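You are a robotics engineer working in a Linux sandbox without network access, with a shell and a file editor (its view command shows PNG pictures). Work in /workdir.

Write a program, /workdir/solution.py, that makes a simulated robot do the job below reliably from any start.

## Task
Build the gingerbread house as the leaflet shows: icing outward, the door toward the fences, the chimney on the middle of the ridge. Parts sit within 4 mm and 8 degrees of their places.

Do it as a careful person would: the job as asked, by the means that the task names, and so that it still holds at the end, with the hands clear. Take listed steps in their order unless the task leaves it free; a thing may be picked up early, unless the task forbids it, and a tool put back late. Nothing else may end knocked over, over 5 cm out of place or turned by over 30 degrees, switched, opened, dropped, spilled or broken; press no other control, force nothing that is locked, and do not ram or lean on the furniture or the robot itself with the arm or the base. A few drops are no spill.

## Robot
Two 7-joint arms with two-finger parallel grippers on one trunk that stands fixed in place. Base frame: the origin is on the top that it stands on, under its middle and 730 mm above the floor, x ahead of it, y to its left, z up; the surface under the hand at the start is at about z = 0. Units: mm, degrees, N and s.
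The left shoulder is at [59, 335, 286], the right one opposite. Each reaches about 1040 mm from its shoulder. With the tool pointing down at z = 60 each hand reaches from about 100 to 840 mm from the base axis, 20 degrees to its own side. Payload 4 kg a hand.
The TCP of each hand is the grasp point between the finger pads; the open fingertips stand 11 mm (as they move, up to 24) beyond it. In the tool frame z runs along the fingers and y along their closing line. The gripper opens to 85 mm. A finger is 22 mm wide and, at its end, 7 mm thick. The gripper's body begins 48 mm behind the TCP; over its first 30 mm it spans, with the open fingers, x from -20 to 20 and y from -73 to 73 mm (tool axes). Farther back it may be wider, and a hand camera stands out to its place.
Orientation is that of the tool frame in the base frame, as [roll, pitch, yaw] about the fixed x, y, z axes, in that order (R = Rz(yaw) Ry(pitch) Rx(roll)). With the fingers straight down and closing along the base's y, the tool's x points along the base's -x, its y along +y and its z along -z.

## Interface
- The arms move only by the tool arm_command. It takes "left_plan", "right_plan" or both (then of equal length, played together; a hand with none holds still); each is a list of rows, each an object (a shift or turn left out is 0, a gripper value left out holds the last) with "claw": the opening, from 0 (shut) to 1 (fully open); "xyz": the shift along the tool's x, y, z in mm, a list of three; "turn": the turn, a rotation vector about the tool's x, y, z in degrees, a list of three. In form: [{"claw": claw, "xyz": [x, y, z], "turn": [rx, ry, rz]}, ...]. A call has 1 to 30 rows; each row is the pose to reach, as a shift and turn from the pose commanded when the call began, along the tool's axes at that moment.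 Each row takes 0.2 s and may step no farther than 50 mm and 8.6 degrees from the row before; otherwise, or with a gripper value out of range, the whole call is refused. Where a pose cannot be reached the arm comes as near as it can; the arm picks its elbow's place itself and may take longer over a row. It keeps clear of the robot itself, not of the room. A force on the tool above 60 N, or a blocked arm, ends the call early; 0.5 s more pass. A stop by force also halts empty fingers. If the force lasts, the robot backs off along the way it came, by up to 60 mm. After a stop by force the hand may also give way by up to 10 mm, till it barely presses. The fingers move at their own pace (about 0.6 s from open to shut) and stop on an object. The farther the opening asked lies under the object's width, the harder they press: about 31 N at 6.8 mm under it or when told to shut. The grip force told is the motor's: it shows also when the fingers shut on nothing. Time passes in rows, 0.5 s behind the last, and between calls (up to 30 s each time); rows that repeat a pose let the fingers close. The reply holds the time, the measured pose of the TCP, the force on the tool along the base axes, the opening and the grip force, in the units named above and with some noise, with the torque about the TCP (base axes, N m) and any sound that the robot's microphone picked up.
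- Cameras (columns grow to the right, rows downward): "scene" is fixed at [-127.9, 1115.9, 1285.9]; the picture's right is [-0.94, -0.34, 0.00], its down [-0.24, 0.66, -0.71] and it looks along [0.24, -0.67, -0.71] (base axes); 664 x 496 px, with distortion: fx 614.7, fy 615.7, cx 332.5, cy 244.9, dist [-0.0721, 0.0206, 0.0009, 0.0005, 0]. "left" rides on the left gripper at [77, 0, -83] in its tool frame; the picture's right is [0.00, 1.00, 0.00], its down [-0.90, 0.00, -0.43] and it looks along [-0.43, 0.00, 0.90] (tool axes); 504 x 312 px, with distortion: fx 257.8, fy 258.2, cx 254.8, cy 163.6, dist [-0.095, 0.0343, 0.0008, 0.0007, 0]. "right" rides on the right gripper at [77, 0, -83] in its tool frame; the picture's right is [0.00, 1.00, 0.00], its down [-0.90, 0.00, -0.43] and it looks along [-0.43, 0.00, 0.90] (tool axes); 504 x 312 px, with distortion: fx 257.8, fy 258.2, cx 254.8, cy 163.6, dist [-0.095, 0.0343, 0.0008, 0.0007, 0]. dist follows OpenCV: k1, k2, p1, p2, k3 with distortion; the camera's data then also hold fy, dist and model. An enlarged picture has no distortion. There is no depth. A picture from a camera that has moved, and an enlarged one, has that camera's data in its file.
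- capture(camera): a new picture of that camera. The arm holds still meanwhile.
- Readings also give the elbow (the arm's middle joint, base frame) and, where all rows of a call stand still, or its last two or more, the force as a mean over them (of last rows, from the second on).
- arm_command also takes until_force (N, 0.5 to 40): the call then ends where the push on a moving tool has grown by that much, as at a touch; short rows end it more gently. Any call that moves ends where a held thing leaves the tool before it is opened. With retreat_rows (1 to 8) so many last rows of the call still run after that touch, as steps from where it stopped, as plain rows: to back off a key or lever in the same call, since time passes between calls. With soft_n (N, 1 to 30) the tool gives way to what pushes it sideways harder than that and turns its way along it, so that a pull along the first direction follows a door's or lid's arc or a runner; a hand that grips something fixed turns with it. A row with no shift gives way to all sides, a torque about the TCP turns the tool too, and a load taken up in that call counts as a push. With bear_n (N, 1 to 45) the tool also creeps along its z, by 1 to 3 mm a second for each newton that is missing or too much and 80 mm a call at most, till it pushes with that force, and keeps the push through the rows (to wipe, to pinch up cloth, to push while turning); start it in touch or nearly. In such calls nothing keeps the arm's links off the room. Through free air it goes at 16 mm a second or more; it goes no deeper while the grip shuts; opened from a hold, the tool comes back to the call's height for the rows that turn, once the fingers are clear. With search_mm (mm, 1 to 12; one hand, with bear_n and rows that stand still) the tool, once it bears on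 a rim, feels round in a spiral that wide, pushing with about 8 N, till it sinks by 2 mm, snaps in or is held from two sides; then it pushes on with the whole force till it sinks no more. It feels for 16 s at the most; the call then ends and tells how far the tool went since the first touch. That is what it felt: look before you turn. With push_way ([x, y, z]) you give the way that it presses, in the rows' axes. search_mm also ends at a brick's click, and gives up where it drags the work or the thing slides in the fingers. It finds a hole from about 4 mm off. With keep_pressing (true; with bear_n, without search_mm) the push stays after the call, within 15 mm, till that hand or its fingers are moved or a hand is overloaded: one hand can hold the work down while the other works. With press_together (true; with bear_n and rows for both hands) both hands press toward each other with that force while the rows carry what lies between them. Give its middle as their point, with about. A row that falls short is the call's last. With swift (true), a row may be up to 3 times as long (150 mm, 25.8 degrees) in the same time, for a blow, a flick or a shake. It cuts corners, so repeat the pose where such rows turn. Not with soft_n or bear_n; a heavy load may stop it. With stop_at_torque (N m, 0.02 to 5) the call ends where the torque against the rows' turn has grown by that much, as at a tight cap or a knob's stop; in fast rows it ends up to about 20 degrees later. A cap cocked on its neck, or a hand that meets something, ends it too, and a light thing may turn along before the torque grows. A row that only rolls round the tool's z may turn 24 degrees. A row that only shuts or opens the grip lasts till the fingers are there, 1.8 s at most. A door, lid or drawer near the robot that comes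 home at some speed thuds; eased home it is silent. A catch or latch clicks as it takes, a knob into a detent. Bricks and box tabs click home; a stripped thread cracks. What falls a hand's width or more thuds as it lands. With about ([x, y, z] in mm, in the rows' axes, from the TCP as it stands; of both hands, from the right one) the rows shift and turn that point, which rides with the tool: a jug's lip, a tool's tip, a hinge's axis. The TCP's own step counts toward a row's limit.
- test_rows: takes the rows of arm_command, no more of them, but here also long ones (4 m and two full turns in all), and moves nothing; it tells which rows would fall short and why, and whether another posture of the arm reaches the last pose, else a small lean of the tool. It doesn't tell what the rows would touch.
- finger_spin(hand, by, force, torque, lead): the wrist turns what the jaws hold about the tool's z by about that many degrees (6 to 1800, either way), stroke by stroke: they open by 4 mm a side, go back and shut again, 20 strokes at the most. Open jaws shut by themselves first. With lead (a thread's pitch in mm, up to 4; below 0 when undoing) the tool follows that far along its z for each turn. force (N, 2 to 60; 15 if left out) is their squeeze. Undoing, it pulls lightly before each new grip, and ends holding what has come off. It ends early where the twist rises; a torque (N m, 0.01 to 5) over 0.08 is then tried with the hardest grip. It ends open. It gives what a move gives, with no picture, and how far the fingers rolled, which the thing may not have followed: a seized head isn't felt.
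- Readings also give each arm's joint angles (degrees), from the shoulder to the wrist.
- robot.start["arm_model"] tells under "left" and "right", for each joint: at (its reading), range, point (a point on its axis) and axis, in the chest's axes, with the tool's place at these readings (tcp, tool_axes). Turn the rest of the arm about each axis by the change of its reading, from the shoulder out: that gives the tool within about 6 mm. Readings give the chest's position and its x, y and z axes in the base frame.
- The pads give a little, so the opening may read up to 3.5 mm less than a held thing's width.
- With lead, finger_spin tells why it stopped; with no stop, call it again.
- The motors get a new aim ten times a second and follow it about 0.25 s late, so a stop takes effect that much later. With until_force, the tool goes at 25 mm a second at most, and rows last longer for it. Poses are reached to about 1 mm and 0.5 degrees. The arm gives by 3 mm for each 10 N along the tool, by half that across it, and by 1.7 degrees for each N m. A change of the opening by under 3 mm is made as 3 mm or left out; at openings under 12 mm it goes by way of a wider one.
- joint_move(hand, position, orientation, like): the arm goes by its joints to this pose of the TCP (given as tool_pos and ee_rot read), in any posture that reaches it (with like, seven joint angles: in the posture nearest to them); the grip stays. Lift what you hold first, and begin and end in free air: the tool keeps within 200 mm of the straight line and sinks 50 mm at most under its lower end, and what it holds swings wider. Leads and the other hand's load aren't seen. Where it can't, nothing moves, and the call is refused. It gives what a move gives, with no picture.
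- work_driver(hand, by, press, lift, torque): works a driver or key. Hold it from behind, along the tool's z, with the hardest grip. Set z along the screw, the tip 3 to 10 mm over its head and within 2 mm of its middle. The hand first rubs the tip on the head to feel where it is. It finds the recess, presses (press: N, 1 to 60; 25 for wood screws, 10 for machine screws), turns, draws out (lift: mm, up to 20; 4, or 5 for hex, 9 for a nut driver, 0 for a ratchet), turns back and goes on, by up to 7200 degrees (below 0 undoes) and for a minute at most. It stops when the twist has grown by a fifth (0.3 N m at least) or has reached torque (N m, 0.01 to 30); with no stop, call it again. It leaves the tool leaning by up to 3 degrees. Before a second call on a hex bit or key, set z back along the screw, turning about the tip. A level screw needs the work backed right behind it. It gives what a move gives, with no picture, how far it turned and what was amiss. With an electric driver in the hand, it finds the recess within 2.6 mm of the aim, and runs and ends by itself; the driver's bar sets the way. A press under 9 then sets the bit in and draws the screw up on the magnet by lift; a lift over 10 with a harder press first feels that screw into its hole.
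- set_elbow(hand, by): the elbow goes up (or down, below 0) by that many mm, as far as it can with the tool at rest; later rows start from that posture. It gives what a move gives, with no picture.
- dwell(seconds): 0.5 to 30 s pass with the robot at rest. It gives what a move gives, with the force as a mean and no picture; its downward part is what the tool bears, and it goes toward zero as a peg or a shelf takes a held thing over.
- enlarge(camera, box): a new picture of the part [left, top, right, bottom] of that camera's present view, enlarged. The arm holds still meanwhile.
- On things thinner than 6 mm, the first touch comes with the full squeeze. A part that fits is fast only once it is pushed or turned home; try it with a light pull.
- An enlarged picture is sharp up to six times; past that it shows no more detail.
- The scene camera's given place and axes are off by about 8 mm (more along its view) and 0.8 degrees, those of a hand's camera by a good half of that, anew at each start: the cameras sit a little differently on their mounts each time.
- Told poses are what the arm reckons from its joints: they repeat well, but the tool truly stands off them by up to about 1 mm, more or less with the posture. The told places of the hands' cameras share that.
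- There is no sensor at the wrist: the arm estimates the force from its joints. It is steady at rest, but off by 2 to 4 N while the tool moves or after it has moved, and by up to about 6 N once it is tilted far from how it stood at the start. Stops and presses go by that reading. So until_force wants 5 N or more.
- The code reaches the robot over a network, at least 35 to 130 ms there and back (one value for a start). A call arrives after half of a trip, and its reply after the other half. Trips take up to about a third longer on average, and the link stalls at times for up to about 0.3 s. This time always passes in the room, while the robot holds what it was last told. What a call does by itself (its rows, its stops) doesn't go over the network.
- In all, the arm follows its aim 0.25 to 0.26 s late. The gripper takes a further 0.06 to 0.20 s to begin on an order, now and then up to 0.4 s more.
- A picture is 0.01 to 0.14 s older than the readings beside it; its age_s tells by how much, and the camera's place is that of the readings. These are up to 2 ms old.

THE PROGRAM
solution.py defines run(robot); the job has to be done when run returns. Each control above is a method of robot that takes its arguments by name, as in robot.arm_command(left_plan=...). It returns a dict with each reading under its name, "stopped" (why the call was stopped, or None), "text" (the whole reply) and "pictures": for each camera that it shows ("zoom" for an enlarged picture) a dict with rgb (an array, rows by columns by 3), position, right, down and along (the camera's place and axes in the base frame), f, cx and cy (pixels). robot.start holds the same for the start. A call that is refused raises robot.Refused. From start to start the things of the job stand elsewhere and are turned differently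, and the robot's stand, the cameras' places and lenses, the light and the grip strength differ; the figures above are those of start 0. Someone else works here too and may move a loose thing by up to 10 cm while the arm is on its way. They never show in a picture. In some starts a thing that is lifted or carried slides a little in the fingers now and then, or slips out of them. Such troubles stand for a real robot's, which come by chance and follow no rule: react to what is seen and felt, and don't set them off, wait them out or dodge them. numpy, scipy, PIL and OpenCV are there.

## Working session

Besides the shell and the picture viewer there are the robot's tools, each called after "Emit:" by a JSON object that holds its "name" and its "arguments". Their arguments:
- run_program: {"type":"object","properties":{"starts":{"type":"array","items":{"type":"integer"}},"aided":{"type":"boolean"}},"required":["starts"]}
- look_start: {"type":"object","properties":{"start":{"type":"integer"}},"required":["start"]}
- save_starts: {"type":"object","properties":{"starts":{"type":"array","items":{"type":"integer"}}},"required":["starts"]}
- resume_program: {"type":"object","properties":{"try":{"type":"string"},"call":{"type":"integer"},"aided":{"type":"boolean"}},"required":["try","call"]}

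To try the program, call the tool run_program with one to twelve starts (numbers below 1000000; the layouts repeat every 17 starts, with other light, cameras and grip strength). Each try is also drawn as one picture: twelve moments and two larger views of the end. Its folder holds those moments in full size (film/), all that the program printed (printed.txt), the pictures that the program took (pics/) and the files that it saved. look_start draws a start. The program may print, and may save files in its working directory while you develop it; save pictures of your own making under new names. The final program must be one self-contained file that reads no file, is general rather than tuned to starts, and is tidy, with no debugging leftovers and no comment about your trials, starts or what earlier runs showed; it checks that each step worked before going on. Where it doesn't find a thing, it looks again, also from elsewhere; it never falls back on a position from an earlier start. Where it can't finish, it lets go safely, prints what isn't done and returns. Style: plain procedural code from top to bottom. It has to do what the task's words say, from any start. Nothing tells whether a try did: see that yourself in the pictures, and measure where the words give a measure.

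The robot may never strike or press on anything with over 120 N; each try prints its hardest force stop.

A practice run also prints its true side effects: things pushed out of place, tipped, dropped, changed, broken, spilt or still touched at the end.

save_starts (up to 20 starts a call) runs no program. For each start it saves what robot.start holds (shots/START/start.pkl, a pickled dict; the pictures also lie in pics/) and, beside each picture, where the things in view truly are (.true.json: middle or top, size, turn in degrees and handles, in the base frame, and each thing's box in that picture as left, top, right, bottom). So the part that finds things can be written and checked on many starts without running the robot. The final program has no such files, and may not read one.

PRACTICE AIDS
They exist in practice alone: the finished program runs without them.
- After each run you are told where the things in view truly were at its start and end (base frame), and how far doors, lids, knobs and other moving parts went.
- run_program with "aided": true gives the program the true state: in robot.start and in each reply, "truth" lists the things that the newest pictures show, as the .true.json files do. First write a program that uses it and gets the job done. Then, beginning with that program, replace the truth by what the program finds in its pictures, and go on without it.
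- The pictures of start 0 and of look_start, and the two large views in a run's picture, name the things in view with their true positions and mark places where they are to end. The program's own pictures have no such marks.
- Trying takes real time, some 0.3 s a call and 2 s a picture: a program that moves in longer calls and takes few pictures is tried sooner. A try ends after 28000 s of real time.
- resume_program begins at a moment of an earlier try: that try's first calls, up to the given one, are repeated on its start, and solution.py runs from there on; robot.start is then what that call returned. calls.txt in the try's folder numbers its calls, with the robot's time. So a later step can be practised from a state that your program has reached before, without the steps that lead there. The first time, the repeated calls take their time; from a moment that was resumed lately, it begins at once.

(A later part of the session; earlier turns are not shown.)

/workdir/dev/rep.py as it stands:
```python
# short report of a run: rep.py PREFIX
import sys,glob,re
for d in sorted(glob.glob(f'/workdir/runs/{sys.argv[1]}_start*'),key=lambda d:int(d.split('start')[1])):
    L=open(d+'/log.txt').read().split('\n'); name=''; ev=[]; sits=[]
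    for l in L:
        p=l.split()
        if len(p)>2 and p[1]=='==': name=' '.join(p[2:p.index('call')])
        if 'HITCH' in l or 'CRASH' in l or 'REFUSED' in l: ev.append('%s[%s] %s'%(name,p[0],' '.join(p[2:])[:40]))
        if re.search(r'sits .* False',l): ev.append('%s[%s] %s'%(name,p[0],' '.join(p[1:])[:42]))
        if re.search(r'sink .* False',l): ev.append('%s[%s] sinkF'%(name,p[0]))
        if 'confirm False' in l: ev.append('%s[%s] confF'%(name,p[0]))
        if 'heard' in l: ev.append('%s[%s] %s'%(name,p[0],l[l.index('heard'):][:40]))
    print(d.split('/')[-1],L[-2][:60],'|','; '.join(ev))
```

Emit:
{"name": "run_program", "arguments": {"starts": [73,81,89,97,105,113,121,129,137,145,153,169], "aided": true}}

```text
start 73: the program ran to its end; ended at 980 s after 611 calls; force stops 0; side effects: none; picture: runs/020_start73/film.png
truly, at the start (base frame, mm): door gable middle [420.0, 240.0, 76.0], turned -90.0 degrees; window gable middle [422.0, -300.0, 76.0], turned -90.0 degrees; gingerbread wall middle [362.0, 230.0, 49.0], turned -90.0 degrees; gingerbread wall middle [362.0, -290.0, 49.0], turned -90.0 degrees; gingerbread fir middle [307.0, 290.0, 53.0], turned -90.0 degrees; gingerbread fir middle [307.0, -350.0, 53.0], turned -90.0 degrees; gingerbread fence middle [307.0, 180.0, 32.0], turned -90.0 degrees; gingerbread fence middle [307.0, -240.0, 32.0], turned -90.0 degrees; gingerbread roof middle [162.0, 184.0, 25.0], turned 9.0 degrees; gingerbread roof middle [217.0, -265.0, 25.0], turned 0.0 degrees; gingerbread chimney middle [132.0, 284.0, 17.0], turned -135.0 degrees; candy lamp middle [217.0, -385.0, 50.0], turned -90.0 degrees; gingerbread leaflet middle [596.0, 60.0, 133.0], turned -91.0 degrees;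 red t-shirt middle [619.0, -317.0, 31.0], its own corners (two of the hem, then the upper outer ends) [[596.0, -346.0, 1.0], [604.0, -283.0, 1.0], [595.0, -230.0, 1.0], [657.0, -356.0, 1.0]], the middle of its top edge [631.0, -295.0, 58.0], 20% lying open; slotted base middle [282.0, -30.0, 23.0], turned -90.0 degrees; pastry board middle [307.0, -30.0, 13.0], turned -90.0 degrees
truly, at the end (base frame, mm): door gable middle [266.0, -30.0, 84.0], turned -90.0 degrees; window gable middle [367.0, -30.0, 84.0], turned 90.0 degrees; gingerbread wall middle [317.0, 26.0, 57.0], turned -180.0 degrees; gingerbread wall middle [318.0, -86.0, 57.0], turned 0.0 degrees; gingerbread fir middle [232.0, 68.0, 61.0], turned -90.0 degrees; gingerbread fir middle [232.0, -128.0, 61.0], turned 91.0 degrees; gingerbread fence middle [195.0, 25.0, 40.0], turned -90.0 degrees; gingerbread fence middle [195.0, -84.0, 40.0], turned -90.0 degrees; gingerbread roof middle [317.0, 14.0, 127.0], turned -90.0 degrees; gingerbread roof middle [317.0, -74.0, 127.0], turned 90.0 degrees; gingerbread chimney middle [317.0, -30.0, 170.0], turned 90.0 degrees; candy lamp middle [229.0, 10.0, 58.0], turned 28.0 degrees
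truly, parts that move: top right linen drawer slides from 0 (shut) to 304 (open) mm: 0 at the start, 0 to 0 on the way, 0 at the end
chimney: there is no room to take it
chimney: there is no way to set it down
The house is built.

start 81: the program ran to its end; ended at 875 s after 547 calls; force stops 0; side effects: none; picture: runs/020_start81/film.png
truly, at the start (base frame, mm): door gable middle [470.0, 240.0, 76.0], turned -90.0 degrees; window gable middle [472.0, -300.0, 76.0], turned -90.0 degrees; gingerbread wall middle [412.0, 230.0, 49.0], turned -90.0 degrees; gingerbread wall middle [412.0, -290.0, 49.0], turned -90.0 degrees; gingerbread fir middle [357.0, 290.0, 53.0], turned -90.0 degrees; gingerbread fir middle [357.0, -350.0, 53.0], turned -90.0 degrees; gingerbread fence middle [357.0, 180.0, 32.0], turned -90.0 degrees; gingerbread fence middle [357.0, -240.0, 32.0], turned -90.0 degrees; gingerbread roof middle [222.0, 261.0, 25.0], turned 51.0 degrees; gingerbread roof middle [247.0, -300.0, 25.0], turned -90.0 degrees; gingerbread chimney middle [414.0, 359.0, 36.0], turned 122.0 degrees; candy lamp middle [267.0, -385.0, 50.0], turned -90.0 degrees; slotted base middle [332.0, -30.0, 23.0], turned -90.0 degrees; pastry board middle [357.0, -30.0, 13.0], turned -90.0 degrees; gingerbread leaflet middle [618.0, 5.0, 133.0], turned -91.0 degrees; red t-shirt middle [669.0, -317.0, 31.0], its own corners (two of the hem, then the upper outer ends) [[646.0, -346.0, 1.0], [654.0, -283.0, 1.0], [645.0, -230.0, 1.0], [707.0, -356.0, 1.0]], the middle of its top edge [681.0, -295.0, 58.0], 20% lying open
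truly, at the end (base frame, mm): door gable middle [315.0, -30.0, 84.0], turned -90.0 degrees; window gable middle [417.0, -31.0, 84.0], turned 90.0 degrees; gingerbread wall middle [367.0, 26.0, 57.0], turned -180.0 degrees; gingerbread wall middle [368.0, -86.0, 57.0], turned 0.0 degrees; gingerbread fir middle [282.0, 68.0, 61.0], turned -90.0 degrees; gingerbread fir middle [282.0, -128.0, 61.0], turned -90.0 degrees; gingerbread fence middle [245.0, 25.0, 40.0], turned -90.0 degrees; gingerbread fence middle [245.0, -85.0, 40.0], turned -90.0 degrees; gingerbread roof middle [367.0, 14.0, 127.0], turned 89.0 degrees; gingerbread roof middle [367.0, -74.0, 127.0], turned -91.0 degrees; gingerbread chimney middle [368.0, -30.0, 170.0], turned 89.0 degrees; candy lamp middle [279.0, 10.0, 58.0], turned 28.0 degrees; spider plant middle [590.0, 636.0, 376.0], turned -90.0 degrees
truly, parts that move: top right linen drawer slides from 0 (shut) to 304 (open) mm: 0 at the start, 0 to 0 on the way, 0 at the end
left roof: it slipped out of the fingers
The house is built.

start 89: the program ran to its end; ended at 852 s after 523 calls; force stops 0; side effects: none; picture: runs/020_start89/film.png
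truly, at the start (base frame, mm): door gable middle [470.0, 240.0, 76.0], turned -90.0 degrees; window gable middle [472.0, -300.0, 76.0], turned -90.0 degrees; gingerbread wall middle [412.0, 230.0, 49.0], turned -90.0 degrees; gingerbread wall middle [412.0, -290.0, 49.0], turned -90.0 degrees; gingerbread fir middle [357.0, 290.0, 53.0], turned -90.0 degrees; gingerbread fir middle [357.0, -350.0, 53.0], turned -90.0 degrees; gingerbread fence middle [357.0, 180.0, 32.0], turned -90.0 degrees; gingerbread fence middle [357.0, -240.0, 32.0], turned -90.0 degrees; gingerbread roof middle [201.0, 233.0, 24.0], turned -66.0 degrees; gingerbread roof middle [250.0, -274.0, 25.0], turned 45.0 degrees; gingerbread chimney middle [262.0, 356.0, 36.0], turned 165.0 degrees; candy lamp middle [267.0, -385.0, 50.0], turned -90.0 degrees; gingerbread leaflet middle [666.0, -17.0, 133.0], turned -88.0 degrees; red t-shirt middle [669.0, -317.0, 31.0], its own corners (two of the hem, then the upper outer ends) [[646.0, -346.0, 1.0], [654.0, -283.0, 1.0], [645.0, -230.0, 5.0], [707.0, -356.0, 1.0]], the middle of its top edge [682.0, -296.0, 58.0], 19% lying open; slotted base middle [332.0, -30.0, 23.0], turned -90.0 degrees; pastry board middle [357.0, -30.0, 13.0], turned -90.0 degrees
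truly, at the end (base frame, mm): door gable middle [315.0, -30.0, 84.0], turned -90.0 degrees; window gable middle [417.0, -30.0, 84.0], turned 90.0 degrees; gingerbread wall middle [367.0, 26.0, 57.0], turned 180.0 degrees; gingerbread wall middle [367.0, -87.0, 57.0], turned 0.0 degrees; gingerbread fir middle [282.0, 68.0, 61.0], turned -89.0 degrees; gingerbread fir middle [282.0, -128.0, 61.0], turned -90.0 degrees; gingerbread fence middle [245.0, 24.0, 40.0], turned -90.0 degrees; gingerbread fence middle [245.0, -85.0, 40.0], turned -90.0 degrees; gingerbread roof middle [367.0, 14.0, 127.0], turned -90.0 degrees; gingerbread roof middle [367.0, -74.0, 127.0], turned 90.0 degrees; gingerbread chimney middle [367.0, -30.0, 170.0], turned 90.0 degrees; candy lamp middle [279.0, 10.0, 58.0], turned 62.0 degrees; spider plant middle [590.0, 636.0, 376.0], turned -90.0 degrees
truly, parts that move: top right linen drawer slides from 0 (shut) to 304 (open) mm: 0 at the start, 0 to 0 on the way, 0 at the end
The house is built.

start 97: the program ran to its end; ended at 926 s after 591 calls; force stops 0; side effects: none; picture: runs/020_start97/film.png
truly, at the start (base frame, mm): door gable middle [470.0, 240.0, 76.0], turned -90.0 degrees; window gable middle [472.0, -300.0, 76.0], turned -90.0 degrees; gingerbread wall middle [412.0, 230.0, 49.0], turned -90.0 degrees; gingerbread wall middle [412.0, -290.0, 49.0], turned -90.0 degrees; gingerbread fir middle [357.0, 290.0, 53.0], turned -90.0 degrees; gingerbread fir middle [357.0, -350.0, 53.0], turned -90.0 degrees; gingerbread fence middle [357.0, 180.0, 32.0], turned -90.0 degrees; gingerbread fence middle [357.0, -240.0, 32.0], turned -90.0 degrees; gingerbread roof middle [248.0, 216.0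, 25.0], turned 74.0 degrees; gingerbread roof middle [232.0, -312.0, 25.0], turned -88.0 degrees; gingerbread chimney middle [429.0, 323.0, 36.0], turned -132.0 degrees; red t-shirt middle [669.0, -317.0, 31.0], its own corners (two of the hem, then the upper outer ends) [[646.0, -346.0, 1.0], [654.0, -283.0, 1.0], [645.0, -230.0, 1.0], [707.0, -356.0, 1.0]], the middle of its top edge [681.0, -295.0, 58.0], 20% lying open; gingerbread leaflet middle [666.0, 17.0, 133.0], turned -91.0 degrees; slotted base middle [332.0, -30.0, 23.0], turned -90.0 degrees; pastry board middle [357.0, -30.0, 13.0], turned -90.0 degrees; folded blue t-shirt middle [658.0, -566.0, 31.0], turned -91.0 degrees
truly, at the end (base frame, mm): door gable middle [316.0, -30.0, 84.0], turned -90.0 degrees; window gable middle [418.0, -30.0, 84.0], turned 90.0 degrees; gingerbread wall middle [368.0, 26.0, 57.0], turned 180.0 degrees; gingerbread wall middle [367.0, -87.0, 57.0], turned -1.0 degrees; gingerbread fir middle [284.0, 69.0, 61.0], turned -90.0 degrees; gingerbread fir middle [282.0, -128.0, 61.0], turned -90.0 degrees; gingerbread fence middle [246.0, 26.0, 40.0], turned -91.0 degrees; gingerbread fence middle [357.0, -240.0, 32.0], turned -90.0 degrees; gingerbread roof middle [368.0, 14.0, 127.0], turned 90.0 degrees; gingerbread roof middle [367.0, -74.0, 127.0], turned -90.0 degrees; gingerbread chimney middle [368.0, -30.0, 170.0], turned 90.0 degrees; candy lamp middle [280.0, 11.0, 58.0], turned 29.0 degrees; spider plant middle [590.0, 636.0, 376.0], turned -90.0 degrees
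truly, parts that move: top right linen drawer slides from 0 (shut) to 304 (open) mm: 0 at the start, 0 to 0 on the way, 0 at the end; high right linen drawer slides from 0 (shut) to 304 (open) mm: 0 at the start, 0 to 0 on the way, 0 at the end
left fence: there is no room to take it
left fence: there is no room to take it
left fence: there is no room to take it
left fence: there is no room to take it
left fence: there is no room to take it
giving up at the left fence
Not done: left fence, right fence

start 105: the program ran to its end; ended at 904 s after 543 calls; force stops 0; side effects: none; picture: runs/020_start105/film.png
truly, at the start (base frame, mm): door gable middle [470.0, 240.0, 76.0], turned -90.0 degrees; window gable middle [472.0, -300.0, 76.0], turned -90.0 degrees; gingerbread wall middle [412.0, 230.0, 49.0], turned -90.0 degrees; gingerbread wall middle [412.0, -290.0, 49.0], turned -90.0 degrees; gingerbread fir middle [357.0, 290.0, 53.0], turned -90.0 degrees; gingerbread fir middle [357.0, -350.0, 53.0], turned -90.0 degrees; gingerbread fence middle [357.0, 180.0, 32.0], turned -90.0 degrees; gingerbread fence middle [357.0, -240.0, 32.0], turned -90.0 degrees; gingerbread roof middle [212.0, 216.0, 25.0], turned 158.0 degrees; gingerbread roof middle [230.0, -267.0, 25.0], turned -110.0 degrees; gingerbread chimney middle [357.0, 361.0, 36.0], turned 62.0 degrees; candy lamp middle [267.0, -385.0, 50.0], turned -90.0 degrees; slotted base middle [332.0, -30.0, 23.0], turned -90.0 degrees; pastry board middle [357.0, -30.0, 13.0], turned -90.0 degrees; red t-shirt middle [669.0, -317.0, 31.0], its own corners (two of the hem, then the upper outer ends) [[646.0, -346.0, 1.0], [654.0, -283.0, 1.0], [645.0, -230.0, 4.0], [707.0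, -356.0, 1.0]], the middle of its top edge [681.0, -296.0, 58.0], 19% lying open; gingerbread leaflet middle [649.0, -31.0, 133.0], turned -88.0 degrees
truly, at the end (base frame, mm): door gable middle [315.0, -31.0, 84.0], turned -90.0 degrees; window gable middle [417.0, -29.0, 84.0], turned 90.0 degrees; gingerbread wall middle [367.0, 26.0, 57.0], turned 180.0 degrees; gingerbread wall middle [367.0, -86.0, 57.0], turned 0.0 degrees; gingerbread fir middle [282.0, 68.0, 61.0], turned -89.0 degrees; gingerbread fir middle [282.0, -128.0, 61.0], turned -90.0 degrees; gingerbread fence middle [245.0, 25.0, 40.0], turned -90.0 degrees; gingerbread fence middle [245.0, -85.0, 40.0], turned -90.0 degrees; gingerbread roof middle [367.0, 14.0, 127.0], turned 91.0 degrees; gingerbread roof middle [366.0, -74.0, 127.0], turned -89.0 degrees; gingerbread chimney middle [367.0, -30.0, 170.0], turned 91.0 degrees; candy lamp middle [279.0, 10.0, 58.0], turned 29.0 degrees; spider plant middle [590.0, 636.0, 376.0], turned -90.0 degrees
truly, parts that move: top right linen drawer slides from 0 (shut) to 304 (open) mm: 0 at the start, 0 to 0 on the way, 0 at the end; high right linen drawer slides from 0 (shut) to 304 (open) mm: 0 at the start, 0 to 0 on the way, 0 at the end
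left roof: it slipped out of the fingers
The house is built.

start 113: the program ran to its end; ended at 880 s after 533 calls; force stops 0; side effects: none; picture: runs/020_start113/film.png
truly, at the start (base frame, mm): door gable middle [420.0, 290.0, 76.0], turned -90.0 degrees; window gable middle [422.0, -250.0, 76.0], turned -90.0 degrees; gingerbread wall middle [362.0, 280.0, 49.0], turned -90.0 degrees; gingerbread wall middle [362.0, -240.0, 49.0], turned -90.0 degrees; gingerbread fir middle [307.0, 340.0, 53.0], turned -90.0 degrees; gingerbread fir middle [307.0, -300.0, 53.0], turned -90.0 degrees; gingerbread fence middle [307.0, 230.0, 32.0], turned -90.0 degrees; gingerbread fence middle [307.0, -190.0, 32.0], turned -90.0 degrees; gingerbread roof middle [237.0, 382.0, 25.0], turned -7.0 degrees; gingerbread roof middle [217.0, -215.0, 25.0], turned 0.0 degrees; gingerbread chimney middle [355.0, 419.0, 36.0], turned -160.0 degrees; candy lamp middle [217.0, -335.0, 50.0], turned -90.0 degrees; gingerbread leaflet middle [568.0, 71.0, 133.0], turned -91.0 degrees; slotted base middle [282.0, 20.0, 23.0], turned -90.0 degrees; pastry board middle [307.0, 20.0, 13.0], turned -90.0 degrees; red t-shirt middle [619.0, -267.0, 31.0], its own corners (two of the hem, then the upper outer ends) [[596.0, -296.0, 1.0], [604.0, -232.0, 1.0], [595.0, -180.0, 1.0], [657.0, -306.0, 1.0]], the middle of its top edge [631.0, -245.0, 58.0], 20% lying open
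truly, at the end (base frame, mm): door gable middle [265.0, 20.0, 84.0], turned -90.0 degrees; window gable middle [367.0, 21.0, 84.0], turned 90.0 degrees; gingerbread wall middle [317.0, -36.0, 57.0], turned 0.0 degrees; gingerbread fir middle [232.0, 118.0, 61.0], turned -90.0 degrees; gingerbread fir middle [232.0, -78.0, 61.0], turned -90.0 degrees; gingerbread fence middle [195.0, 74.0, 40.0], turned -90.0 degrees; gingerbread fence middle [195.0, -35.0, 40.0], turned -91.0 degrees; gingerbread roof middle [317.0, 65.0, 127.0], turned -90.0 degrees; gingerbread roof middle [318.0, -23.0, 127.0], turned 90.0 degrees; gingerbread chimney middle [317.0, 20.0, 170.0], turned 90.0 degrees; candy lamp middle [229.0, 60.0, 58.0], turned 91.0 degrees; spider plant middle [540.0, 686.0, 376.0], turned -90.0 degrees
truly, parts that move: top right linen drawer slides from 0 (shut) to 304 (open) mm: 0 at the start, 0 to 0 on the way, 0 at the end; high right linen drawer slides from 0 (shut) to 304 (open) mm: 0 at the start, 0 to 0 on the way, 0 at the end
The house is built.

start 121: the program ran to its end; ended at 1033 s after 648 calls; force stops 0; side effects: none; picture: runs/020_start121/film.png
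truly, at the start (base frame, mm): door gable middle [470.0, 240.0, 76.0], turned -90.0 degrees; window gable middle [472.0, -300.0, 76.0], turned -90.0 degrees; gingerbread wall middle [412.0, 230.0, 49.0], turned -90.0 degrees; gingerbread wall middle [412.0, -290.0, 49.0], turned -90.0 degrees; gingerbread fir middle [357.0, 290.0, 53.0], turned -90.0 degrees; gingerbread fir middle [357.0, -350.0, 53.0], turned -90.0 degrees; gingerbread fence middle [357.0, 180.0, 32.0], turned -90.0 degrees; gingerbread fence middle [357.0, -240.0, 32.0], turned -90.0 degrees; gingerbread roof middle [260.0, 171.0, 25.0], turned -81.0 degrees; gingerbread roof middle [202.0, -254.0, 24.0], turned 135.0 degrees; gingerbread chimney middle [375.0, 356.0, 36.0], turned -31.0 degrees; slotted base middle [332.0, -30.0, 23.0], turned -90.0 degrees; pastry board middle [357.0, -30.0, 13.0], turned -90.0 degrees; gingerbread leaflet middle [654.0, 13.0, 133.0], turned -94.0 degrees; red t-shirt middle [669.0, -317.0, 31.0], its own corners (two of the hem, then the upper outer ends) [[646.0, -346.0, 1.0], [654.0, -282.0, 1.0], [645.0, -230.0, 1.0], [707.0, -356.0, 1.0]], the middle of its top edge [681.0, -295.0, 58.0], 20% lying open
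truly, at the end (base frame, mm): door gable middle [315.0, -30.0, 84.0], turned -90.0 degrees; window gable middle [417.0, -30.0, 84.0], turned 90.0 degrees; gingerbread wall middle [367.0, 26.0, 57.0], turned 180.0 degrees; gingerbread wall middle [366.0, -87.0, 57.0], turned 0.0 degrees; gingerbread fir middle [282.0, 68.0, 61.0], turned -89.0 degrees; gingerbread fir middle [282.0, -128.0, 61.0], turned -90.0 degrees; gingerbread fence middle [245.0, 25.0, 40.0], turned -90.0 degrees; gingerbread fence middle [245.0, -85.0, 40.0], turned -90.0 degrees; gingerbread roof middle [366.0, 14.0, 127.0], turned -90.0 degrees; gingerbread roof middle [366.0, -74.0, 127.0], turned 90.0 degrees; gingerbread chimney middle [368.0, -30.0, 170.0], turned -90.0 degrees; candy lamp middle [279.0, 10.0, 58.0], turned 60.0 degrees; spider plant middle [590.0, 636.0, 376.0], turned -90.0 degrees
truly, parts that move: top right linen drawer slides from 0 (shut) to 304 (open) mm: 0 at the start, 0 to 0 on the way, 0 at the end; high right linen drawer slides from 0 (shut) to 304 (open) mm: 0 at the start, 0 to 0 on the way, 0 at the end
The house is built.

start 129: the program ran to its end; ended at 855 s after 539 calls; force stops 0; side effects: none; picture: runs/020_start129/film.png
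truly, at the start (base frame, mm): door gable middle [470.0, 240.0, 76.0], turned -90.0 degrees; window gable middle [472.0, -300.0, 76.0], turned -90.0 degrees; gingerbread wall middle [412.0, 230.0, 49.0], turned -90.0 degrees; gingerbread wall middle [412.0, -290.0, 49.0], turned -90.0 degrees; gingerbread fir middle [357.0, 290.0, 53.0], turned -90.0 degrees; gingerbread fir middle [357.0, -350.0, 53.0], turned -90.0 degrees; gingerbread fence middle [357.0, 180.0, 32.0], turned -90.0 degrees; gingerbread fence middle [357.0, -240.0, 32.0], turned -90.0 degrees; gingerbread roof middle [197.0, 199.0, 23.0], turned -123.0 degrees; gingerbread roof middle [198.0, -254.0, 23.0], turned -22.0 degrees; gingerbread chimney middle [172.0, 368.0, 17.0], turned -20.0 degrees; candy lamp middle [267.0, -385.0, 50.0], turned -90.0 degrees; gingerbread leaflet middle [654.0, 37.0, 133.0], turned -93.0 degrees; slotted base middle [332.0, -30.0, 23.0], turned -90.0 degrees; pastry board middle [357.0, -30.0, 13.0], turned -90.0 degrees; red t-shirt middle [669.0, -317.0, 31.0], its own corners (two of the hem, then the upper outer ends) [[646.0, -346.0, 1.0], [654.0, -283.0, 1.0], [645.0, -230.0, 1.0], [707.0, -356.0, 1.0]], the middle of its top edge [681.0, -295.0, 58.0], 20% lying open
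truly, at the end (base frame, mm): door gable middle [316.0, -30.0, 84.0], turned -90.0 degrees; window gable middle [417.0, -29.0, 84.0], turned 90.0 degrees; gingerbread wall middle [367.0, 26.0, 57.0], turned 180.0 degrees; gingerbread wall middle [367.0, -86.0, 57.0], turned 0.0 degrees; gingerbread fir middle [282.0, 68.0, 61.0], turned -90.0 degrees; gingerbread fir middle [282.0, -128.0, 61.0], turned -90.0 degrees; gingerbread fence middle [245.0, 25.0, 40.0], turned -90.0 degrees; gingerbread fence middle [245.0, -85.0, 40.0], turned -90.0 degrees; gingerbread roof middle [367.0, 14.0, 127.0], turned -89.0 degrees; gingerbread roof middle [367.0, -74.0, 127.0], turned 91.0 degrees; gingerbread chimney middle [368.0, -30.0, 170.0], turned 91.0 degrees; candy lamp middle [279.0, 10.0, 58.0], turned 28.0 degrees; spider plant middle [590.0, 636.0, 376.0], turned -90.0 degrees
truly, parts that move: top right linen drawer slides from 0 (shut) to 304 (open) mm: 0 at the start, 0 to 0 on the way, 0 at the end
The house is built.

start 137: the program ran to its end; ended at 848 s after 508 calls; force stops 0; side effects: none; picture: runs/020_start137/film.png
truly, at the start (base frame, mm): door gable middle [470.0, 240.0, 76.0], turned -90.0 degrees; window gable middle [472.0, -300.0, 76.0], turned -90.0 degrees; gingerbread wall middle [412.0, 230.0, 49.0], turned -90.0 degrees; gingerbread wall middle [412.0, -290.0, 49.0], turned -90.0 degrees; gingerbread fir middle [357.0, 290.0, 53.0], turned -90.0 degrees; gingerbread fir middle [357.0, -350.0, 53.0], turned -90.0 degrees; gingerbread fence middle [357.0, 180.0, 32.0], turned -90.0 degrees; gingerbread fence middle [357.0, -240.0, 32.0], turned -90.0 degrees; gingerbread roof middle [260.0,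 180.0, 25.0], turned 85.0 degrees; gingerbread roof middle [222.0, -282.0, 25.0], turned -125.0 degrees; gingerbread chimney middle [359.0, 350.0, 36.0], turned -33.0 degrees; candy lamp middle [267.0, -385.0, 50.0], turned -90.0 degrees; red t-shirt middle [669.0, -317.0, 31.0], its own corners (two of the hem, then the upper outer ends) [[646.0, -346.0, 1.0], [654.0, -283.0, 1.0], [646.0, -230.0, 6.0], [707.0, -356.0, 1.0]], the middle of its top edge [681.0, -296.0, 58.0], 19% lying open; gingerbread leaflet middle [638.0, -24.0, 133.0], turned -85.0 degrees; slotted base middle [332.0, -30.0, 23.0], turned -90.0 degrees; pastry board middle [357.0, -30.0, 13.0], turned -90.0 degrees
truly, at the end (base frame, mm): door gable middle [315.0, -30.0, 84.0], turned -90.0 degrees; window gable middle [417.0, -30.0, 84.0], turned 90.0 degrees; gingerbread wall middle [367.0, 26.0, 57.0], turned 180.0 degrees; gingerbread wall middle [368.0, -86.0, 57.0], turned 0.0 degrees; gingerbread fir middle [282.0, 67.0, 61.0], turned -90.0 degrees; gingerbread fir middle [282.0, -128.0, 61.0], turned -90.0 degrees; gingerbread fence middle [245.0, 25.0, 40.0], turned -90.0 degrees; gingerbread fence middle [245.0, -85.0, 40.0], turned -90.0 degrees; gingerbread roof middle [366.0, 14.0, 127.0], turned 90.0 degrees; gingerbread roof middle [366.0, -74.0, 127.0], turned -90.0 degrees; gingerbread chimney middle [367.0, -30.0, 170.0], turned -90.0 degrees; spider plant middle [590.0, 636.0, 376.0], turned -90.0 degrees
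truly, parts that move: top right linen drawer slides from 0 (shut) to 304 (open) mm: 0 at the start, 0 to 0 on the way, 0 at the end
The house is built.

start 145: the program ran to its end; ended at 858 s after 539 calls; force stops 0; side effects: none; picture: runs/020_start145/film.png
truly, at the start (base frame, mm): door gable middle [470.0, 240.0, 76.0], turned -90.0 degrees; window gable middle [472.0, -300.0, 76.0], turned -90.0 degrees; gingerbread wall middle [412.0, 230.0, 49.0], turned -90.0 degrees; gingerbread wall middle [412.0, -290.0, 49.0], turned -90.0 degrees; gingerbread fir middle [357.0, 290.0, 53.0], turned -90.0 degrees; gingerbread fir middle [357.0, -350.0, 53.0], turned -90.0 degrees; gingerbread fence middle [357.0, 180.0, 32.0], turned -90.0 degrees; gingerbread fence middle [357.0, -240.0, 32.0], turned -90.0 degrees; gingerbread roof middle [214.0, 225.0, 25.0], turned 90.0 degrees; gingerbread roof middle [267.0, -265.0, 25.0], turned 0.0 degrees; gingerbread chimney middle [398.0, 353.0, 36.0], turned 156.0 degrees; candy lamp middle [267.0, -385.0, 50.0], turned -90.0 degrees; gingerbread leaflet middle [632.0, 108.0, 133.0], turned -87.0 degrees; slotted base middle [332.0, -30.0, 23.0], turned -90.0 degrees; pastry board middle [357.0, -30.0, 13.0], turned -90.0 degrees; red t-shirt middle [669.0, -317.0, 31.0], its own corners (two of the hem, then the upper outer ends) [[646.0, -346.0, 1.0], [654.0, -283.0, 1.0], [645.0, -230.0, 1.0], [707.0, -356.0, 1.0]], the middle of its top edge [681.0, -295.0, 58.0], 20% lying open
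truly, at the end (base frame, mm): door gable middle [315.0, -29.0, 84.0], turned -90.0 degrees; window gable middle [417.0, -30.0, 84.0], turned 90.0 degrees; gingerbread wall middle [366.0, -87.0, 57.0], turned 0.0 degrees; gingerbread fir middle [282.0, 68.0, 61.0], turned -90.0 degrees; gingerbread fir middle [282.0, -128.0, 61.0], turned -90.0 degrees; gingerbread fence middle [245.0, 24.0, 40.0], turned -90.0 degrees; gingerbread fence middle [245.0, -85.0, 40.0], turned -89.0 degrees; gingerbread roof middle [368.0, 14.0, 127.0], turned 90.0 degrees; gingerbread roof middle [367.0, -74.0, 127.0], turned 90.0 degrees; gingerbread chimney middle [367.0, -30.0, 170.0], turned 90.0 degrees; candy lamp middle [279.0, 10.0, 58.0], turned 60.0 degrees
truly, parts that move: top right linen drawer slides from 0 (shut) to 304 (open) mm: 0 at the start, 0 to 0 on the way, 0 at the end
right roof: it slipped out of the fingers
The house is built.

start 153: the program ran to its end; ended at 908 s after 539 calls; force stops 0; side effects: none; picture: runs/020_start153/film.png
truly, at the start (base frame, mm): door gable middle [470.0, 240.0, 76.0], turned -90.0 degrees; window gable middle [472.0, -300.0, 76.0], turned -90.0 degrees; gingerbread wall middle [412.0, 230.0, 49.0], turned -90.0 degrees; gingerbread wall middle [412.0, -290.0, 49.0], turned -90.0 degrees; gingerbread fir middle [357.0, 290.0, 53.0], turned -90.0 degrees; gingerbread fir middle [357.0, -350.0, 53.0], turned -90.0 degrees; gingerbread fence middle [357.0, 180.0, 32.0], turned -90.0 degrees; gingerbread fence middle [357.0, -240.0, 32.0], turned -90.0 degrees; gingerbread roof middle [220.0, 216.0, 25.0], turned 135.0 degrees; gingerbread roof middle [220.0, -282.0, 25.0], turned -8.0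 degrees; gingerbread chimney middle [181.0, 346.0, 17.0], turned 172.0 degrees; gingerbread leaflet middle [640.0, 44.0, 133.0], turned -97.0 degrees; red t-shirt middle [669.0, -317.0, 31.0], its own corners (two of the hem, then the upper outer ends) [[646.0, -346.0, 1.0], [654.0, -283.0, 1.0], [645.0, -230.0, 1.0], [707.0, -356.0, 1.0]], the middle of its top edge [681.0, -295.0, 58.0], 20% lying open; slotted base middle [332.0, -30.0, 23.0], turned -90.0 degrees; pastry board middle [357.0, -30.0, 13.0], turned -90.0 degrees
truly, at the end (base frame, mm): door gable middle [315.0, -30.0, 84.0], turned -90.0 degrees; window gable middle [417.0, -30.0, 84.0], turned 90.0 degrees; gingerbread wall middle [367.0, -86.0, 57.0], turned 0.0 degrees; gingerbread fir middle [282.0, 68.0, 61.0], turned -90.0 degrees; gingerbread fir middle [282.0, -128.0, 61.0], turned -90.0 degrees; gingerbread fence middle [245.0, 24.0, 40.0], turned -90.0 degrees; gingerbread fence middle [245.0, -85.0, 40.0], turned -89.0 degrees; gingerbread roof middle [367.0, 14.0, 127.0], turned 90.0 degrees; gingerbread roof middle [368.0, -74.0, 127.0], turned -90.0 degrees; gingerbread chimney middle [367.0, -30.0, 170.0], turned 90.0 degrees; candy lamp middle [279.0, 10.0, 58.0], turned 60.0 degrees; spider plant middle [590.0, 636.0, 376.0], turned -90.0 degrees
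truly, parts that move: top right linen drawer slides from 0 (shut) to 304 (open) mm: 0 at the start, 0 to 0 on the way, 0 at the end
The house is built.

start 169: the program ran to its end; ended at 998 s after 603 calls; force stops 0; side effects: none; picture: runs/020_start169/film.png
truly, at the start (base frame, mm): door gable middle [470.0, 290.0, 76.0], turned -90.0 degrees; window gable middle [472.0, -250.0, 76.0], turned -90.0 degrees; gingerbread wall middle [412.0, 280.0, 49.0], turned -90.0 degrees; gingerbread wall middle [412.0, -240.0, 49.0], turned -90.0 degrees; gingerbread fir middle [357.0, 340.0, 53.0], turned -90.0 degrees; gingerbread fir middle [357.0, -300.0, 53.0], turned -90.0 degrees; gingerbread fence middle [357.0, 230.0, 32.0], turned -90.0 degrees; gingerbread fence middle [357.0, -190.0, 32.0], turned -90.0 degrees; gingerbread roof middle [237.0, 287.0, 25.0], turned 40.0 degrees; gingerbread roof middle [204.0, -209.0, 24.0], turned 168.0 degrees; gingerbread chimney middle [185.0, 427.0, 17.0], turned 155.0 degrees; candy lamp middle [267.0, -335.0, 50.0], turned -90.0 degrees; gingerbread leaflet middle [642.0, 61.0, 133.0], turned -81.0 degrees; slotted base middle [332.0, 20.0, 23.0], turned -90.0 degrees; pastry board middle [357.0, 20.0, 13.0], turned -90.0 degrees; red t-shirt middle [669.0, -267.0, 31.0], its own corners (two of the hem, then the upper outer ends) [[646.0, -296.0, 1.0], [654.0, -232.0, 1.0], [645.0, -180.0, 1.0], [707.0, -306.0, 1.0]], the middle of its top edge [681.0, -245.0, 58.0], 20% lying open
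truly, at the end (base frame, mm): door gable middle [315.0, 20.0, 84.0], turned -90.0 degrees; window gable middle [417.0, 20.0, 84.0], turned 90.0 degrees; gingerbread wall middle [367.0, 76.0, 57.0], turned 180.0 degrees; gingerbread wall middle [367.0, -37.0, 57.0], turned 0.0 degrees; gingerbread fir middle [282.0, 118.0, 61.0], turned -90.0 degrees; gingerbread fir middle [282.0, -79.0, 61.0], turned -90.0 degrees; gingerbread fence middle [245.0, 75.0, 40.0], turned -90.0 degrees; gingerbread fence middle [245.0, -35.0, 40.0], turned -90.0 degrees; gingerbread roof middle [367.0, 64.0, 127.0], turned 90.0 degrees; gingerbread roof middle [367.0, -24.0, 127.0], turned 90.0 degrees; gingerbread chimney middle [367.0, 20.0, 170.0], turned 90.0 degrees; candy lamp middle [279.0, 60.0, 58.0], turned 31.0 degrees
truly, parts that move: top right linen drawer slides from 0 (shut) to 304 (open) mm: 0 at the start, 0 to 0 on the way, 0 at the end
left wall: it slipped out of the fingers
chimney: it found no way there; nothing moved
The house is built.
```

```bash
cd /workdir/dev; python3 rep.py 020; sed -n '/== left fir/,$p' ../runs/020_start97/log.txt | cut -c1-230 | head -90
```

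```text
020_start73  980 END [] real 1654 | left wall[270] sinkF; left wall[275] sinkF; chimney[496] there is no room to take it; chimney[536] there is no way to set it down
020_start81  876 END [] real 1480 | left roof[412] it slipped out of the fingers
020_start89  852 END [] real 1462 | 
020_start97  926 END ['left fence', 'right fence'] real 1607 | left fence[757] sits left fence False [4.7 7.6] v[182, 183; left fence[772] there is no room to take it; left fence[832] sits left fence False [20.4 20.8] v[202, 2; left fence[842] there is no room to take it; left fence[848] there is no room to take it; left fence[854] there is no room to take it; left fence[910] sits left fence False [13.5 20. ] v[226, 2; left fence[922] there is no room to take it; left fence[922] giving up at the left fence
020_start105  904 END [] real 1529 | left roof[414] it slipped out of the fingers
020_start113  880 END [] real 1515 | window gable[219] sinkF
020_start121 1033 END [] real 1693 | door gable[149] sits door gable False [2.7 2.5] v[38, 39] ; chimney[615] sits chimney False [1. 5.] v[146, 147] n5 ; chimney[664] sits chimney False [2.4 0.4] v[158, 159] n
020_start129  855 END [] real 1447 | 
020_start137  848 END [] real 1448 | 
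020_start145  858 END [] real 1463 | window gable[201] sinkF; right roof[451] it slipped out of the fingers
020_start153  908 END [] real 1509 | 
020_start169  998 END [] real 1649 | door gable[144] sits door gable False [2.4 2.2] v[38, 39] ; left wall[282] it slipped out of the fingers; chimney[596] joint_move it found no way there; nothin; chimney[596] it found no way there; nothing moved
 510 == left fir call 306 real 897
 524   confirm True v[126, 127] n8 sure 0.52 moved [-0.8 -1.5  0.9  0.2 -0.3 -0.4] true [357, 290, 53] yaw -90 tilt 0 err [-1.1  0.4  0.5]
 524   grip left w 7 lean 0 yaw -90
 530   still True v128 [-0.   0.  -0.   0.1  0.1  0.2] true [357, 290, 53] yaw -90 tilt 0 err [-1.   0.4  0.5]
 535   still True v129 [ 0.   0.  -0.   0.1 -0.   0.1] true [357, 290, 53] yaw -90 tilt 0 err [-1.   0.3  0.5]
 542   squeeze True 6 6.8 3.6
 554     held v[130, 131] n1 sure 0.72 moved [-0.1 -0.9 -1.1 -0.7 -0.1 -0.1] | goal [-0.1 -0.4 64.9 -0.5 -0.1  0.1] true [282, 68, 125] yaw -90 tilt 0 err [-0.5 -0.2 -0.1]
 558     held v[132, 133] n1 sure 0.68 moved [ 0.2 -0.  -0.2  0.1 -0.3  0.1] | goal [-0.3  0.5 17.5  0.3 -0.3  0.3] true [282, 68, 78] yaw -90 tilt 0 err [-0.9  0.1 -0.5]
 558   lined True [-0.3  0.5 -0.5  0.3 -0.3  0.3]
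 560     held v[134, 135] n1 sure 0.69 moved [-0.1 -0.2 -0.1 -0.1  0.1  0.2] | goal [ 0.1 -0.1  9.8  0.2 -0.2  0.5] true [282, 68, 71] yaw -90 tilt 0 err [-0.4 -0.4 -1.2]
 562     held v[136, 137] n1 sure 0.68 moved [-0.2 -0.  -0.1 -0.   0.2  0.3] | goal [ 0.1 -0.7  0.2  0.2 -0.   0.8] true [283, 67, 61] yaw -90 tilt 0 err [-1.2  0.  -0.8]
 562   sink left fir True [ 0.1 -0.7  0.2  0.2 -0.   0.8] 4.0
 568   sits left fir True [0.7 2.2] v[138, 139] n1 sure 0.83 moved [-0.7 -0.2  0.1 -0.4  1.   1.2] true [282, 68, 61] yaw -90 tilt 0 err [-0.2 -0.9 -0.7]
 568 == right fir call 345 real 1006
 583   confirm True v[140, 141] n1 sure 0.74 moved [ 0.9 -0.   1.5  0.3  0.5  0.2] true [357, -350, 53] yaw -90 tilt 0 err [-0.4 -1.2 -0.8]
 583   grip right w 7 lean 0 yaw 91
 597   still True v142 [-0.  -0.   0.   0.   0.1 -0.4] true [357, -350, 53] yaw -90 tilt 0 err [-0.3 -1.2 -0.8]
 602   still True v143 [ 0.  -0.   0.  -0.   0.  -0.2] true [357, -350, 53] yaw -90 tilt 0 err [-0.3 -1.2 -0.8]
 606   squeeze True 6 6.8 2.4
 617     held v[144, 145] n1 sure 0.73 moved [-0.1  0.4  0.6 -0.4 -0.4 -0.1] | goal [-0.2  0.5 66.4 -0.3 -0.3 -0.1] true [282, -127, 127] yaw -90 tilt 1 err [-1.2 -0.4 -0.6]
 622     held v[146, 147] n1 sure 0.70 moved [-0.1  0.1 -0.4  0.2 -0.4 -0.1] | goal [ 0.1 -0.2 17.4  0.1 -0.2 -0.2] true [282, -128, 78] yaw -90 tilt 0 err [-0.8 -0.4 -0.6]
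 622   lined True [ 0.1 -0.2 -0.6  0.1 -0.2 -0.2]
 623     held v[148, 149] n1 sure 0.70 moved [-0.1 -0.2 -0.3 -0.2  0.4 -0. ] | goal [-0.4 -0.5  9.  -0.1  0.2 -0.2] true [282, -128, 70] yaw -90 tilt 0 err [-0.9 -0.7 -1.1]
 625     held v[150, 151] n1 sure 0.72 moved [ 0.1  0.2  0.   0.2  0.1 -0.1] | goal [-0.2 -0.1  0.5  0.1  0.3 -0.3] true [282, -128, 61] yaw -90 tilt 0 err [-0.7 -0.4 -0.5]
 625   sink right fir True [-0.2 -0.1  0.5  0.1  0.3 -0.3] 2.4
 630   sits right fir True [0.8 0.3] v[152, 153] n1 sure 0.80 moved [ 0.2  0.3  0.3 -0.2 -0.   0.2] true [282, -128, 61] yaw -90 tilt 0 err [-0.5 -0.  -0.3]
 630 == lamp call 385 real 1097
 641   confirm True v[154, 155] n1 sure 0.80 moved [-0.  -0.2 -0.8  0.5 -0.1  0.2] true [267, -385, 50] yaw -90 tilt 0 err [-0.7 -1.1 -0.5]
 641   grip right w 17 lean 20 yaw 60
 646   still True v156 [0.2 0.  0.1 0.1 0.  0. ] true [267, -385, 50] yaw -90 tilt 0 err [-0.4 -1.2 -0.4]
 649   still True v157 [ 0.1 -0.   0.1  0.   0.1 -0. ] true [267, -385, 50] yaw -90 tilt 0 err [-0.3 -1.2 -0.3]
 651   squeeze True 14 16.8 8.1
 663     held v[158, 159] n1 sure 0.84 moved [-1.9 -0.7  1.1 -0.4  0.1 -0.6] | goal [-2.1 -0.7 79.  -0.2 -0.  -0.7] true [277, 9, 137] yaw 29 tilt 0 err [-0.6  0.3 -0.4]
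 668     held v[160, 161] n1 sure 0.80 moved [ 0.3 -0.1 -0.2  0.3 -0.2 -0. ] | goal [ 0.4  0.3 17.4  0.  -0.3 -0.2] true [279, 10, 75] yaw 29 tilt 0 err [-0.2  0.1  0. ]
 668   lined True [ 0.4  0.3 -0.6  0.  -0.3 -0.2]
 670     held v[162, 163] n1 sure 0.77 moved [-0.2  0.5 -0.3  0.2  0.2 -0.6] | goal [ 0.4  0.1  9.9  0.3 -0.1 -0.8] true [279, 10, 68] yaw 29 tilt 0 err [-0.1 -0.2 -0.5]
 672     held v[164, 165] n1 sure 0.70 moved [ 0.2 -0.1  0.1 -0.2  0.  -0.2] | goal [ 0.3  0.5  0.2  0.1 -0.1 -1. ] true [279, 10, 58] yaw 29 tilt 0 err [-0.2  0.2 -0.2]
 672   sink lamp True [ 0.3  0.5  0.2  0.1 -0.1 -1. ] 6.9
 677   sits lamp True [0.4 0.4] v[166, 167] n1 sure 0.70 moved [ 0.1 -0.2  0.1 -0.1 -0.3 -0.1] true [279, 10, 58] yaw 29 tilt 0 err [-0.3  0.1 -0.1]
 677 == left fence call 419 real 1177
 688   confirm True v[168, 169] n1 sure 0.86 moved [ 1.3  1.5  2.8  0.8  0.3 -0.5] true [357, 180, 32] yaw -90 tilt 0 err [-1.   0.2  0.4]
 688   grip left w 7 lean 8 yaw -90
 706   still True v170 [ 0.3  0.  -0.3 -0.  -1.   0. ] true [357, 180, 32] yaw -90 tilt 0 err [-1.   0.2  0.1]
 709   still True v171 [ 0.2 -0.  -0.1 -0.  -0.4 -0. ] true [357, 180, 32] yaw -90 tilt 0 err [-1.   0.2  0. ]
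 726   squeeze True 4.8 5.2 6.0
 738     held v[172, 173] n21 sure 0.63 moved [-1.1 -0.8 -1.6  0.4  0.4  0. ] | goal [-0.7 -0.6 52.7  0.5  0.3 -0. ] true [245, 24, 94] yaw -90 tilt 0 err [-1.   0.1 -1.7]
 743     held v[174, 175] n21 sure 0.64 moved [-0.2 -1.7  1.9 -1.2 -0.1 -0. ] | goal [-0.4 -1.7 19.8 -1.  -0.1 -0.1] true [245, 25, 59] yaw -90 tilt 0 err [-0.8 -1.4  0.4]
 745     held v[176, 177] n21 sure 0.61 moved [ 0.1  0.5 -0.3  0.3 -0.1 -0.1] | goal [-0.   0.6 17.4  0.4 -0.1 -0.3] true [245, 26, 57] yaw -90 tilt 1 err [-0.4 -0.7  0. ]
 745   lined True [-0.   0.6 -0.6  0.4 -0.1 -0.3]
 748     held v[178, 179] n21 sure 0.61 moved [ 0.1  0.1  0.  -0.3  0.  -0. ] | goal [ 0.2 -0.2  9.5  0.  -0.  -0.3] true [246, 26, 49] yaw -90 tilt 1 err [-1.2 -1.3  0.1]
 751     held v[180, 181] n21 sure 0.64 moved [-0.4  1.9 -1.5  4.2  0.3 -0.1] | goal [-0.1  1.9 -1.   4.3  0.3 -0.3] true [246, 26, 40] yaw -90 tilt 0 err [-1.4 -0.6 -1.4]
 751   sink left fence True [-0.1  1.9 -1.   4.3  0.3 -0.3] 5.6
 757   sits left fence False [4.7 7.6] v[182, 183] n5 sure 0.71 moved [-4.7  0.9 -1.1 -6.   7.1  0.1] true [246, 25, 40] yaw -90 tilt 0 err [-3.7  3.5 -2.5]
 772   confirm True v[184, 185] n8 sure 0.51 moved [ 1.  -0.8 -0.5 -1.7 -1.1 -0.8] true [246, 25, 40] yaw -90 tilt 0 err [  8.8  13.2 -10.9]
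 772   HITCH there is no room to take it
 778   confirm True v[186, 187] n2 sure 0.67 moved [ 7.7  4.1  2.3 -1.5 -2.9  0.8] true [246, 25, 40] yaw -90 tilt 0 err [ 2.5  3.1 -6.4]
 778   grip left w 7 lean 0 yaw -90
 785   still True v188 [ 0.3  0.1  0.   0.  -0.4  0. ] true [246, 25, 40] yaw -90 tilt 0 err [ 2.6  3.2 -6.3]
 790   still True v189 [ 0.2  0.1 -0.   0.  -0.3  0. ] true [246, 25, 40] yaw -90 tilt 0 err [ 2.8  3.3 -6.3]
 790   #487 arm_command ['stopped in row 2 (left hand): the held thing left the tool; the commanded pose is now the measured one']
 807   squeeze True 4.8 5.2 6.0
 814     held v[190, 191] n21 sure 0.43 moved [-1.7 -2.8 -0.3 -0.1 -0.1 -0.8] | goal [-1.4 -2.6 42.1 -0.  -0.3 -0.7] true [243, 22, 88] yaw -90 tilt 1 err [ 0.   0.3 -6.3]
 818     held v[192, 193] n21 sure 0.60 moved [-1.1  0.6  5.  -0.8  0.5 -0.1] | goal [-0.9  0.6 23.  -0.7  0.3 -0.3] true [245, 25, 64] yaw -90 tilt 1 err [-1.2  0.8 -1.4]
 820     held v[194, 195] n1 sure 0.67 moved [-0.6 -3.2  2.7  0.1  0.2  0.5] | goal [-0.6 -2.9 20.6  0.1  0.   0.6] true [246, 24, 59] yaw -89 tilt 1 err [-2.  -2.   1.2]
 821     held v[196, 197] n1 sure 0.67 moved [-0.2  1.1 -0.8  0.3 -0.2  0.2] | goal [-0.4  1.4 17.6  0.4 -0.2  0.2] true [246, 27, 57] yaw -90 tilt 1 err [-1.9 -0.9  0.2]
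 821   lined True [-0.4  1.4 -0.4  0.4 -0.2  0.2]
 823     held v[198, 199] n1 sure 0.68 moved [ 0.  -0.3  0.2 -0.2 -0.   0.1] | goal [-0.3 -0.3  9.9 -0.1 -0.3  0.2] true [246, 26, 49] yaw -90 tilt 1 err [-1.8 -1.3  0.6]
 825     held v[200, 201] n15 sure 0.73 moved [  0.    9.4 -19.6  19.3  -0.1   0.2] | goal [  0.7   9.2 -19.   19.2  -0.4   0.6] true [247, 26, 40] yaw -90 tilt 0 err [ -1.8   1.5 -20.5]
 825   sink left fence True [  0.7   9.2 -19.   19.2  -0.4   0.6] 5.9
 832   sits left fence False [20.4 20.8] v[202, 203] n1 sure 0.67 moved [-0.1  0.9 -0.2  1.5  0.1 -0.5] true [247, 26, 40] yaw -90 tilt 0 err [ -1.8   1.9 -20.5]
 842   confirm True v[204, 205] n8 sure 0.54 moved [ 1.1  0.7 -0.8  0.7 -1.1  0.3] true [247, 26, 40] yaw -90 tilt 0 err [ 8.4  6.8 -9.9]
 842   HITCH there is no room to take it
 848   confirm True v[206, 207] n8 sure 0.53 moved [16.3  5.7 -2.2 -2.5 -9.5  1.9] true [247, 26, 40] yaw -90 tilt 0 err [  8.6  13.  -10.8]
 848   HITCH there is no room to take it
 854   confirm True v[208, 209] n8 sure 0.53 moved [ 0.4 -1.1 -0.2 -1.7 -0.4 -0.7] true [247, 26, 40] yaw -90 tilt 0 err [  8.8  13.5 -11.6]
 854   HITCH there is no room to take it
 860   confirm True v[210, 211] n8 sure 0.52 moved [ 2.2  2.4  4.   3.1 -0.8 -1.3] true [247, 26, 40] yaw -90 tilt 0 err [-2.2 -0.3 -4.4]
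 860   grip left w 7 lean 8 yaw -92
 868   still True v212 [ 0.5 -0.2  0.8 -1.1 -0.2  0.7] true [247, 26, 40] yaw -90 tilt 0 err [-1.7 -0.3 -3.6]
 872   still True v213 [ 1.1 -0.4  1.  -1.9 -1.2  0.7] true [247, 26, 40] yaw -90 tilt 0 err [-1.  -0.1 -2.6]
 883   squeeze True 5.6 5.2 4.0
 891     held v[214, 215] n21 sure 0.61 moved [-1.8 -2.2  5.3 -2.9  0.6 -0.1] | goal [-2.1 -2.3 47.1 -3.1  0.6 -0.2] true [244, 25, 84] yaw -91 tilt 2 err [-1.2 -1.3  2.6]
 895     held v[216, 217] n21 sure 0.65 moved [-0.5  0.2  0.3  2.6  0.1 -0.2] | goal [-0.5  0.4 18.6  2.6  0.2 -0.4] true [246, 26, 56] yaw -91 tilt 1 err [-1.9 -1.6  2.2]
 897     held v[218, 219] n21 sure 0.64 moved [ 0.2  0.4 -5.8  1.9 -0.2  0.3] | goal [ 0.3  0.1 12.4  2.  -0.1  0.5] true [247, 26, 55] yaw -90 tilt 1 err [-2.2 -1.7 -3. ]
 900     held v[220, 221] n21 sure 0.62 moved [-0.6  1.6  0.7  1.9  0.6 -0.4] | goal [-0.7  1.4 18.6  1.8  0.7 -0.5] true [246, 27, 60] yaw -91 tilt 3 err [-1.8 -1.4 -1.8]
 900   lined True [-0.7  1.4  0.6  1.8  0.7 -0.5]
 903     held v[222, 223] n1 sure 0.67 moved [-0.1 -1.1 -1.1 -1.5 -0.   0.1] | goal [-0.8  0.3  8.5  0.3  0.7 -0.4] true [246, 27, 51] yaw -91 tilt 3 err [-2.  -1.9 -2.9]
 904     held v[224, 225] n14 sure 0.76 moved [  0.4   9.2 -11.   17.9  -0.2   0.2] | goal [ -0.6   9.5 -11.7  18.2   0.4  -0.2] true [246, 27, 42] yaw -91 tilt 3 err [ -1.9   1.2 -15.1]
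 904   sink left fence True [ -0.6   9.5 -11.7  18.2   0.4  -0.2] 3.7
 910   sits left fence False [13.5 20. ] v[226, 227] n1 sure 0.76 moved [-0.2  0.7 -0.4  1.8  0.6 -0.6] true [246, 26, 40] yaw -91 tilt 0 err [ -1.9   2.4 -13.4]
```

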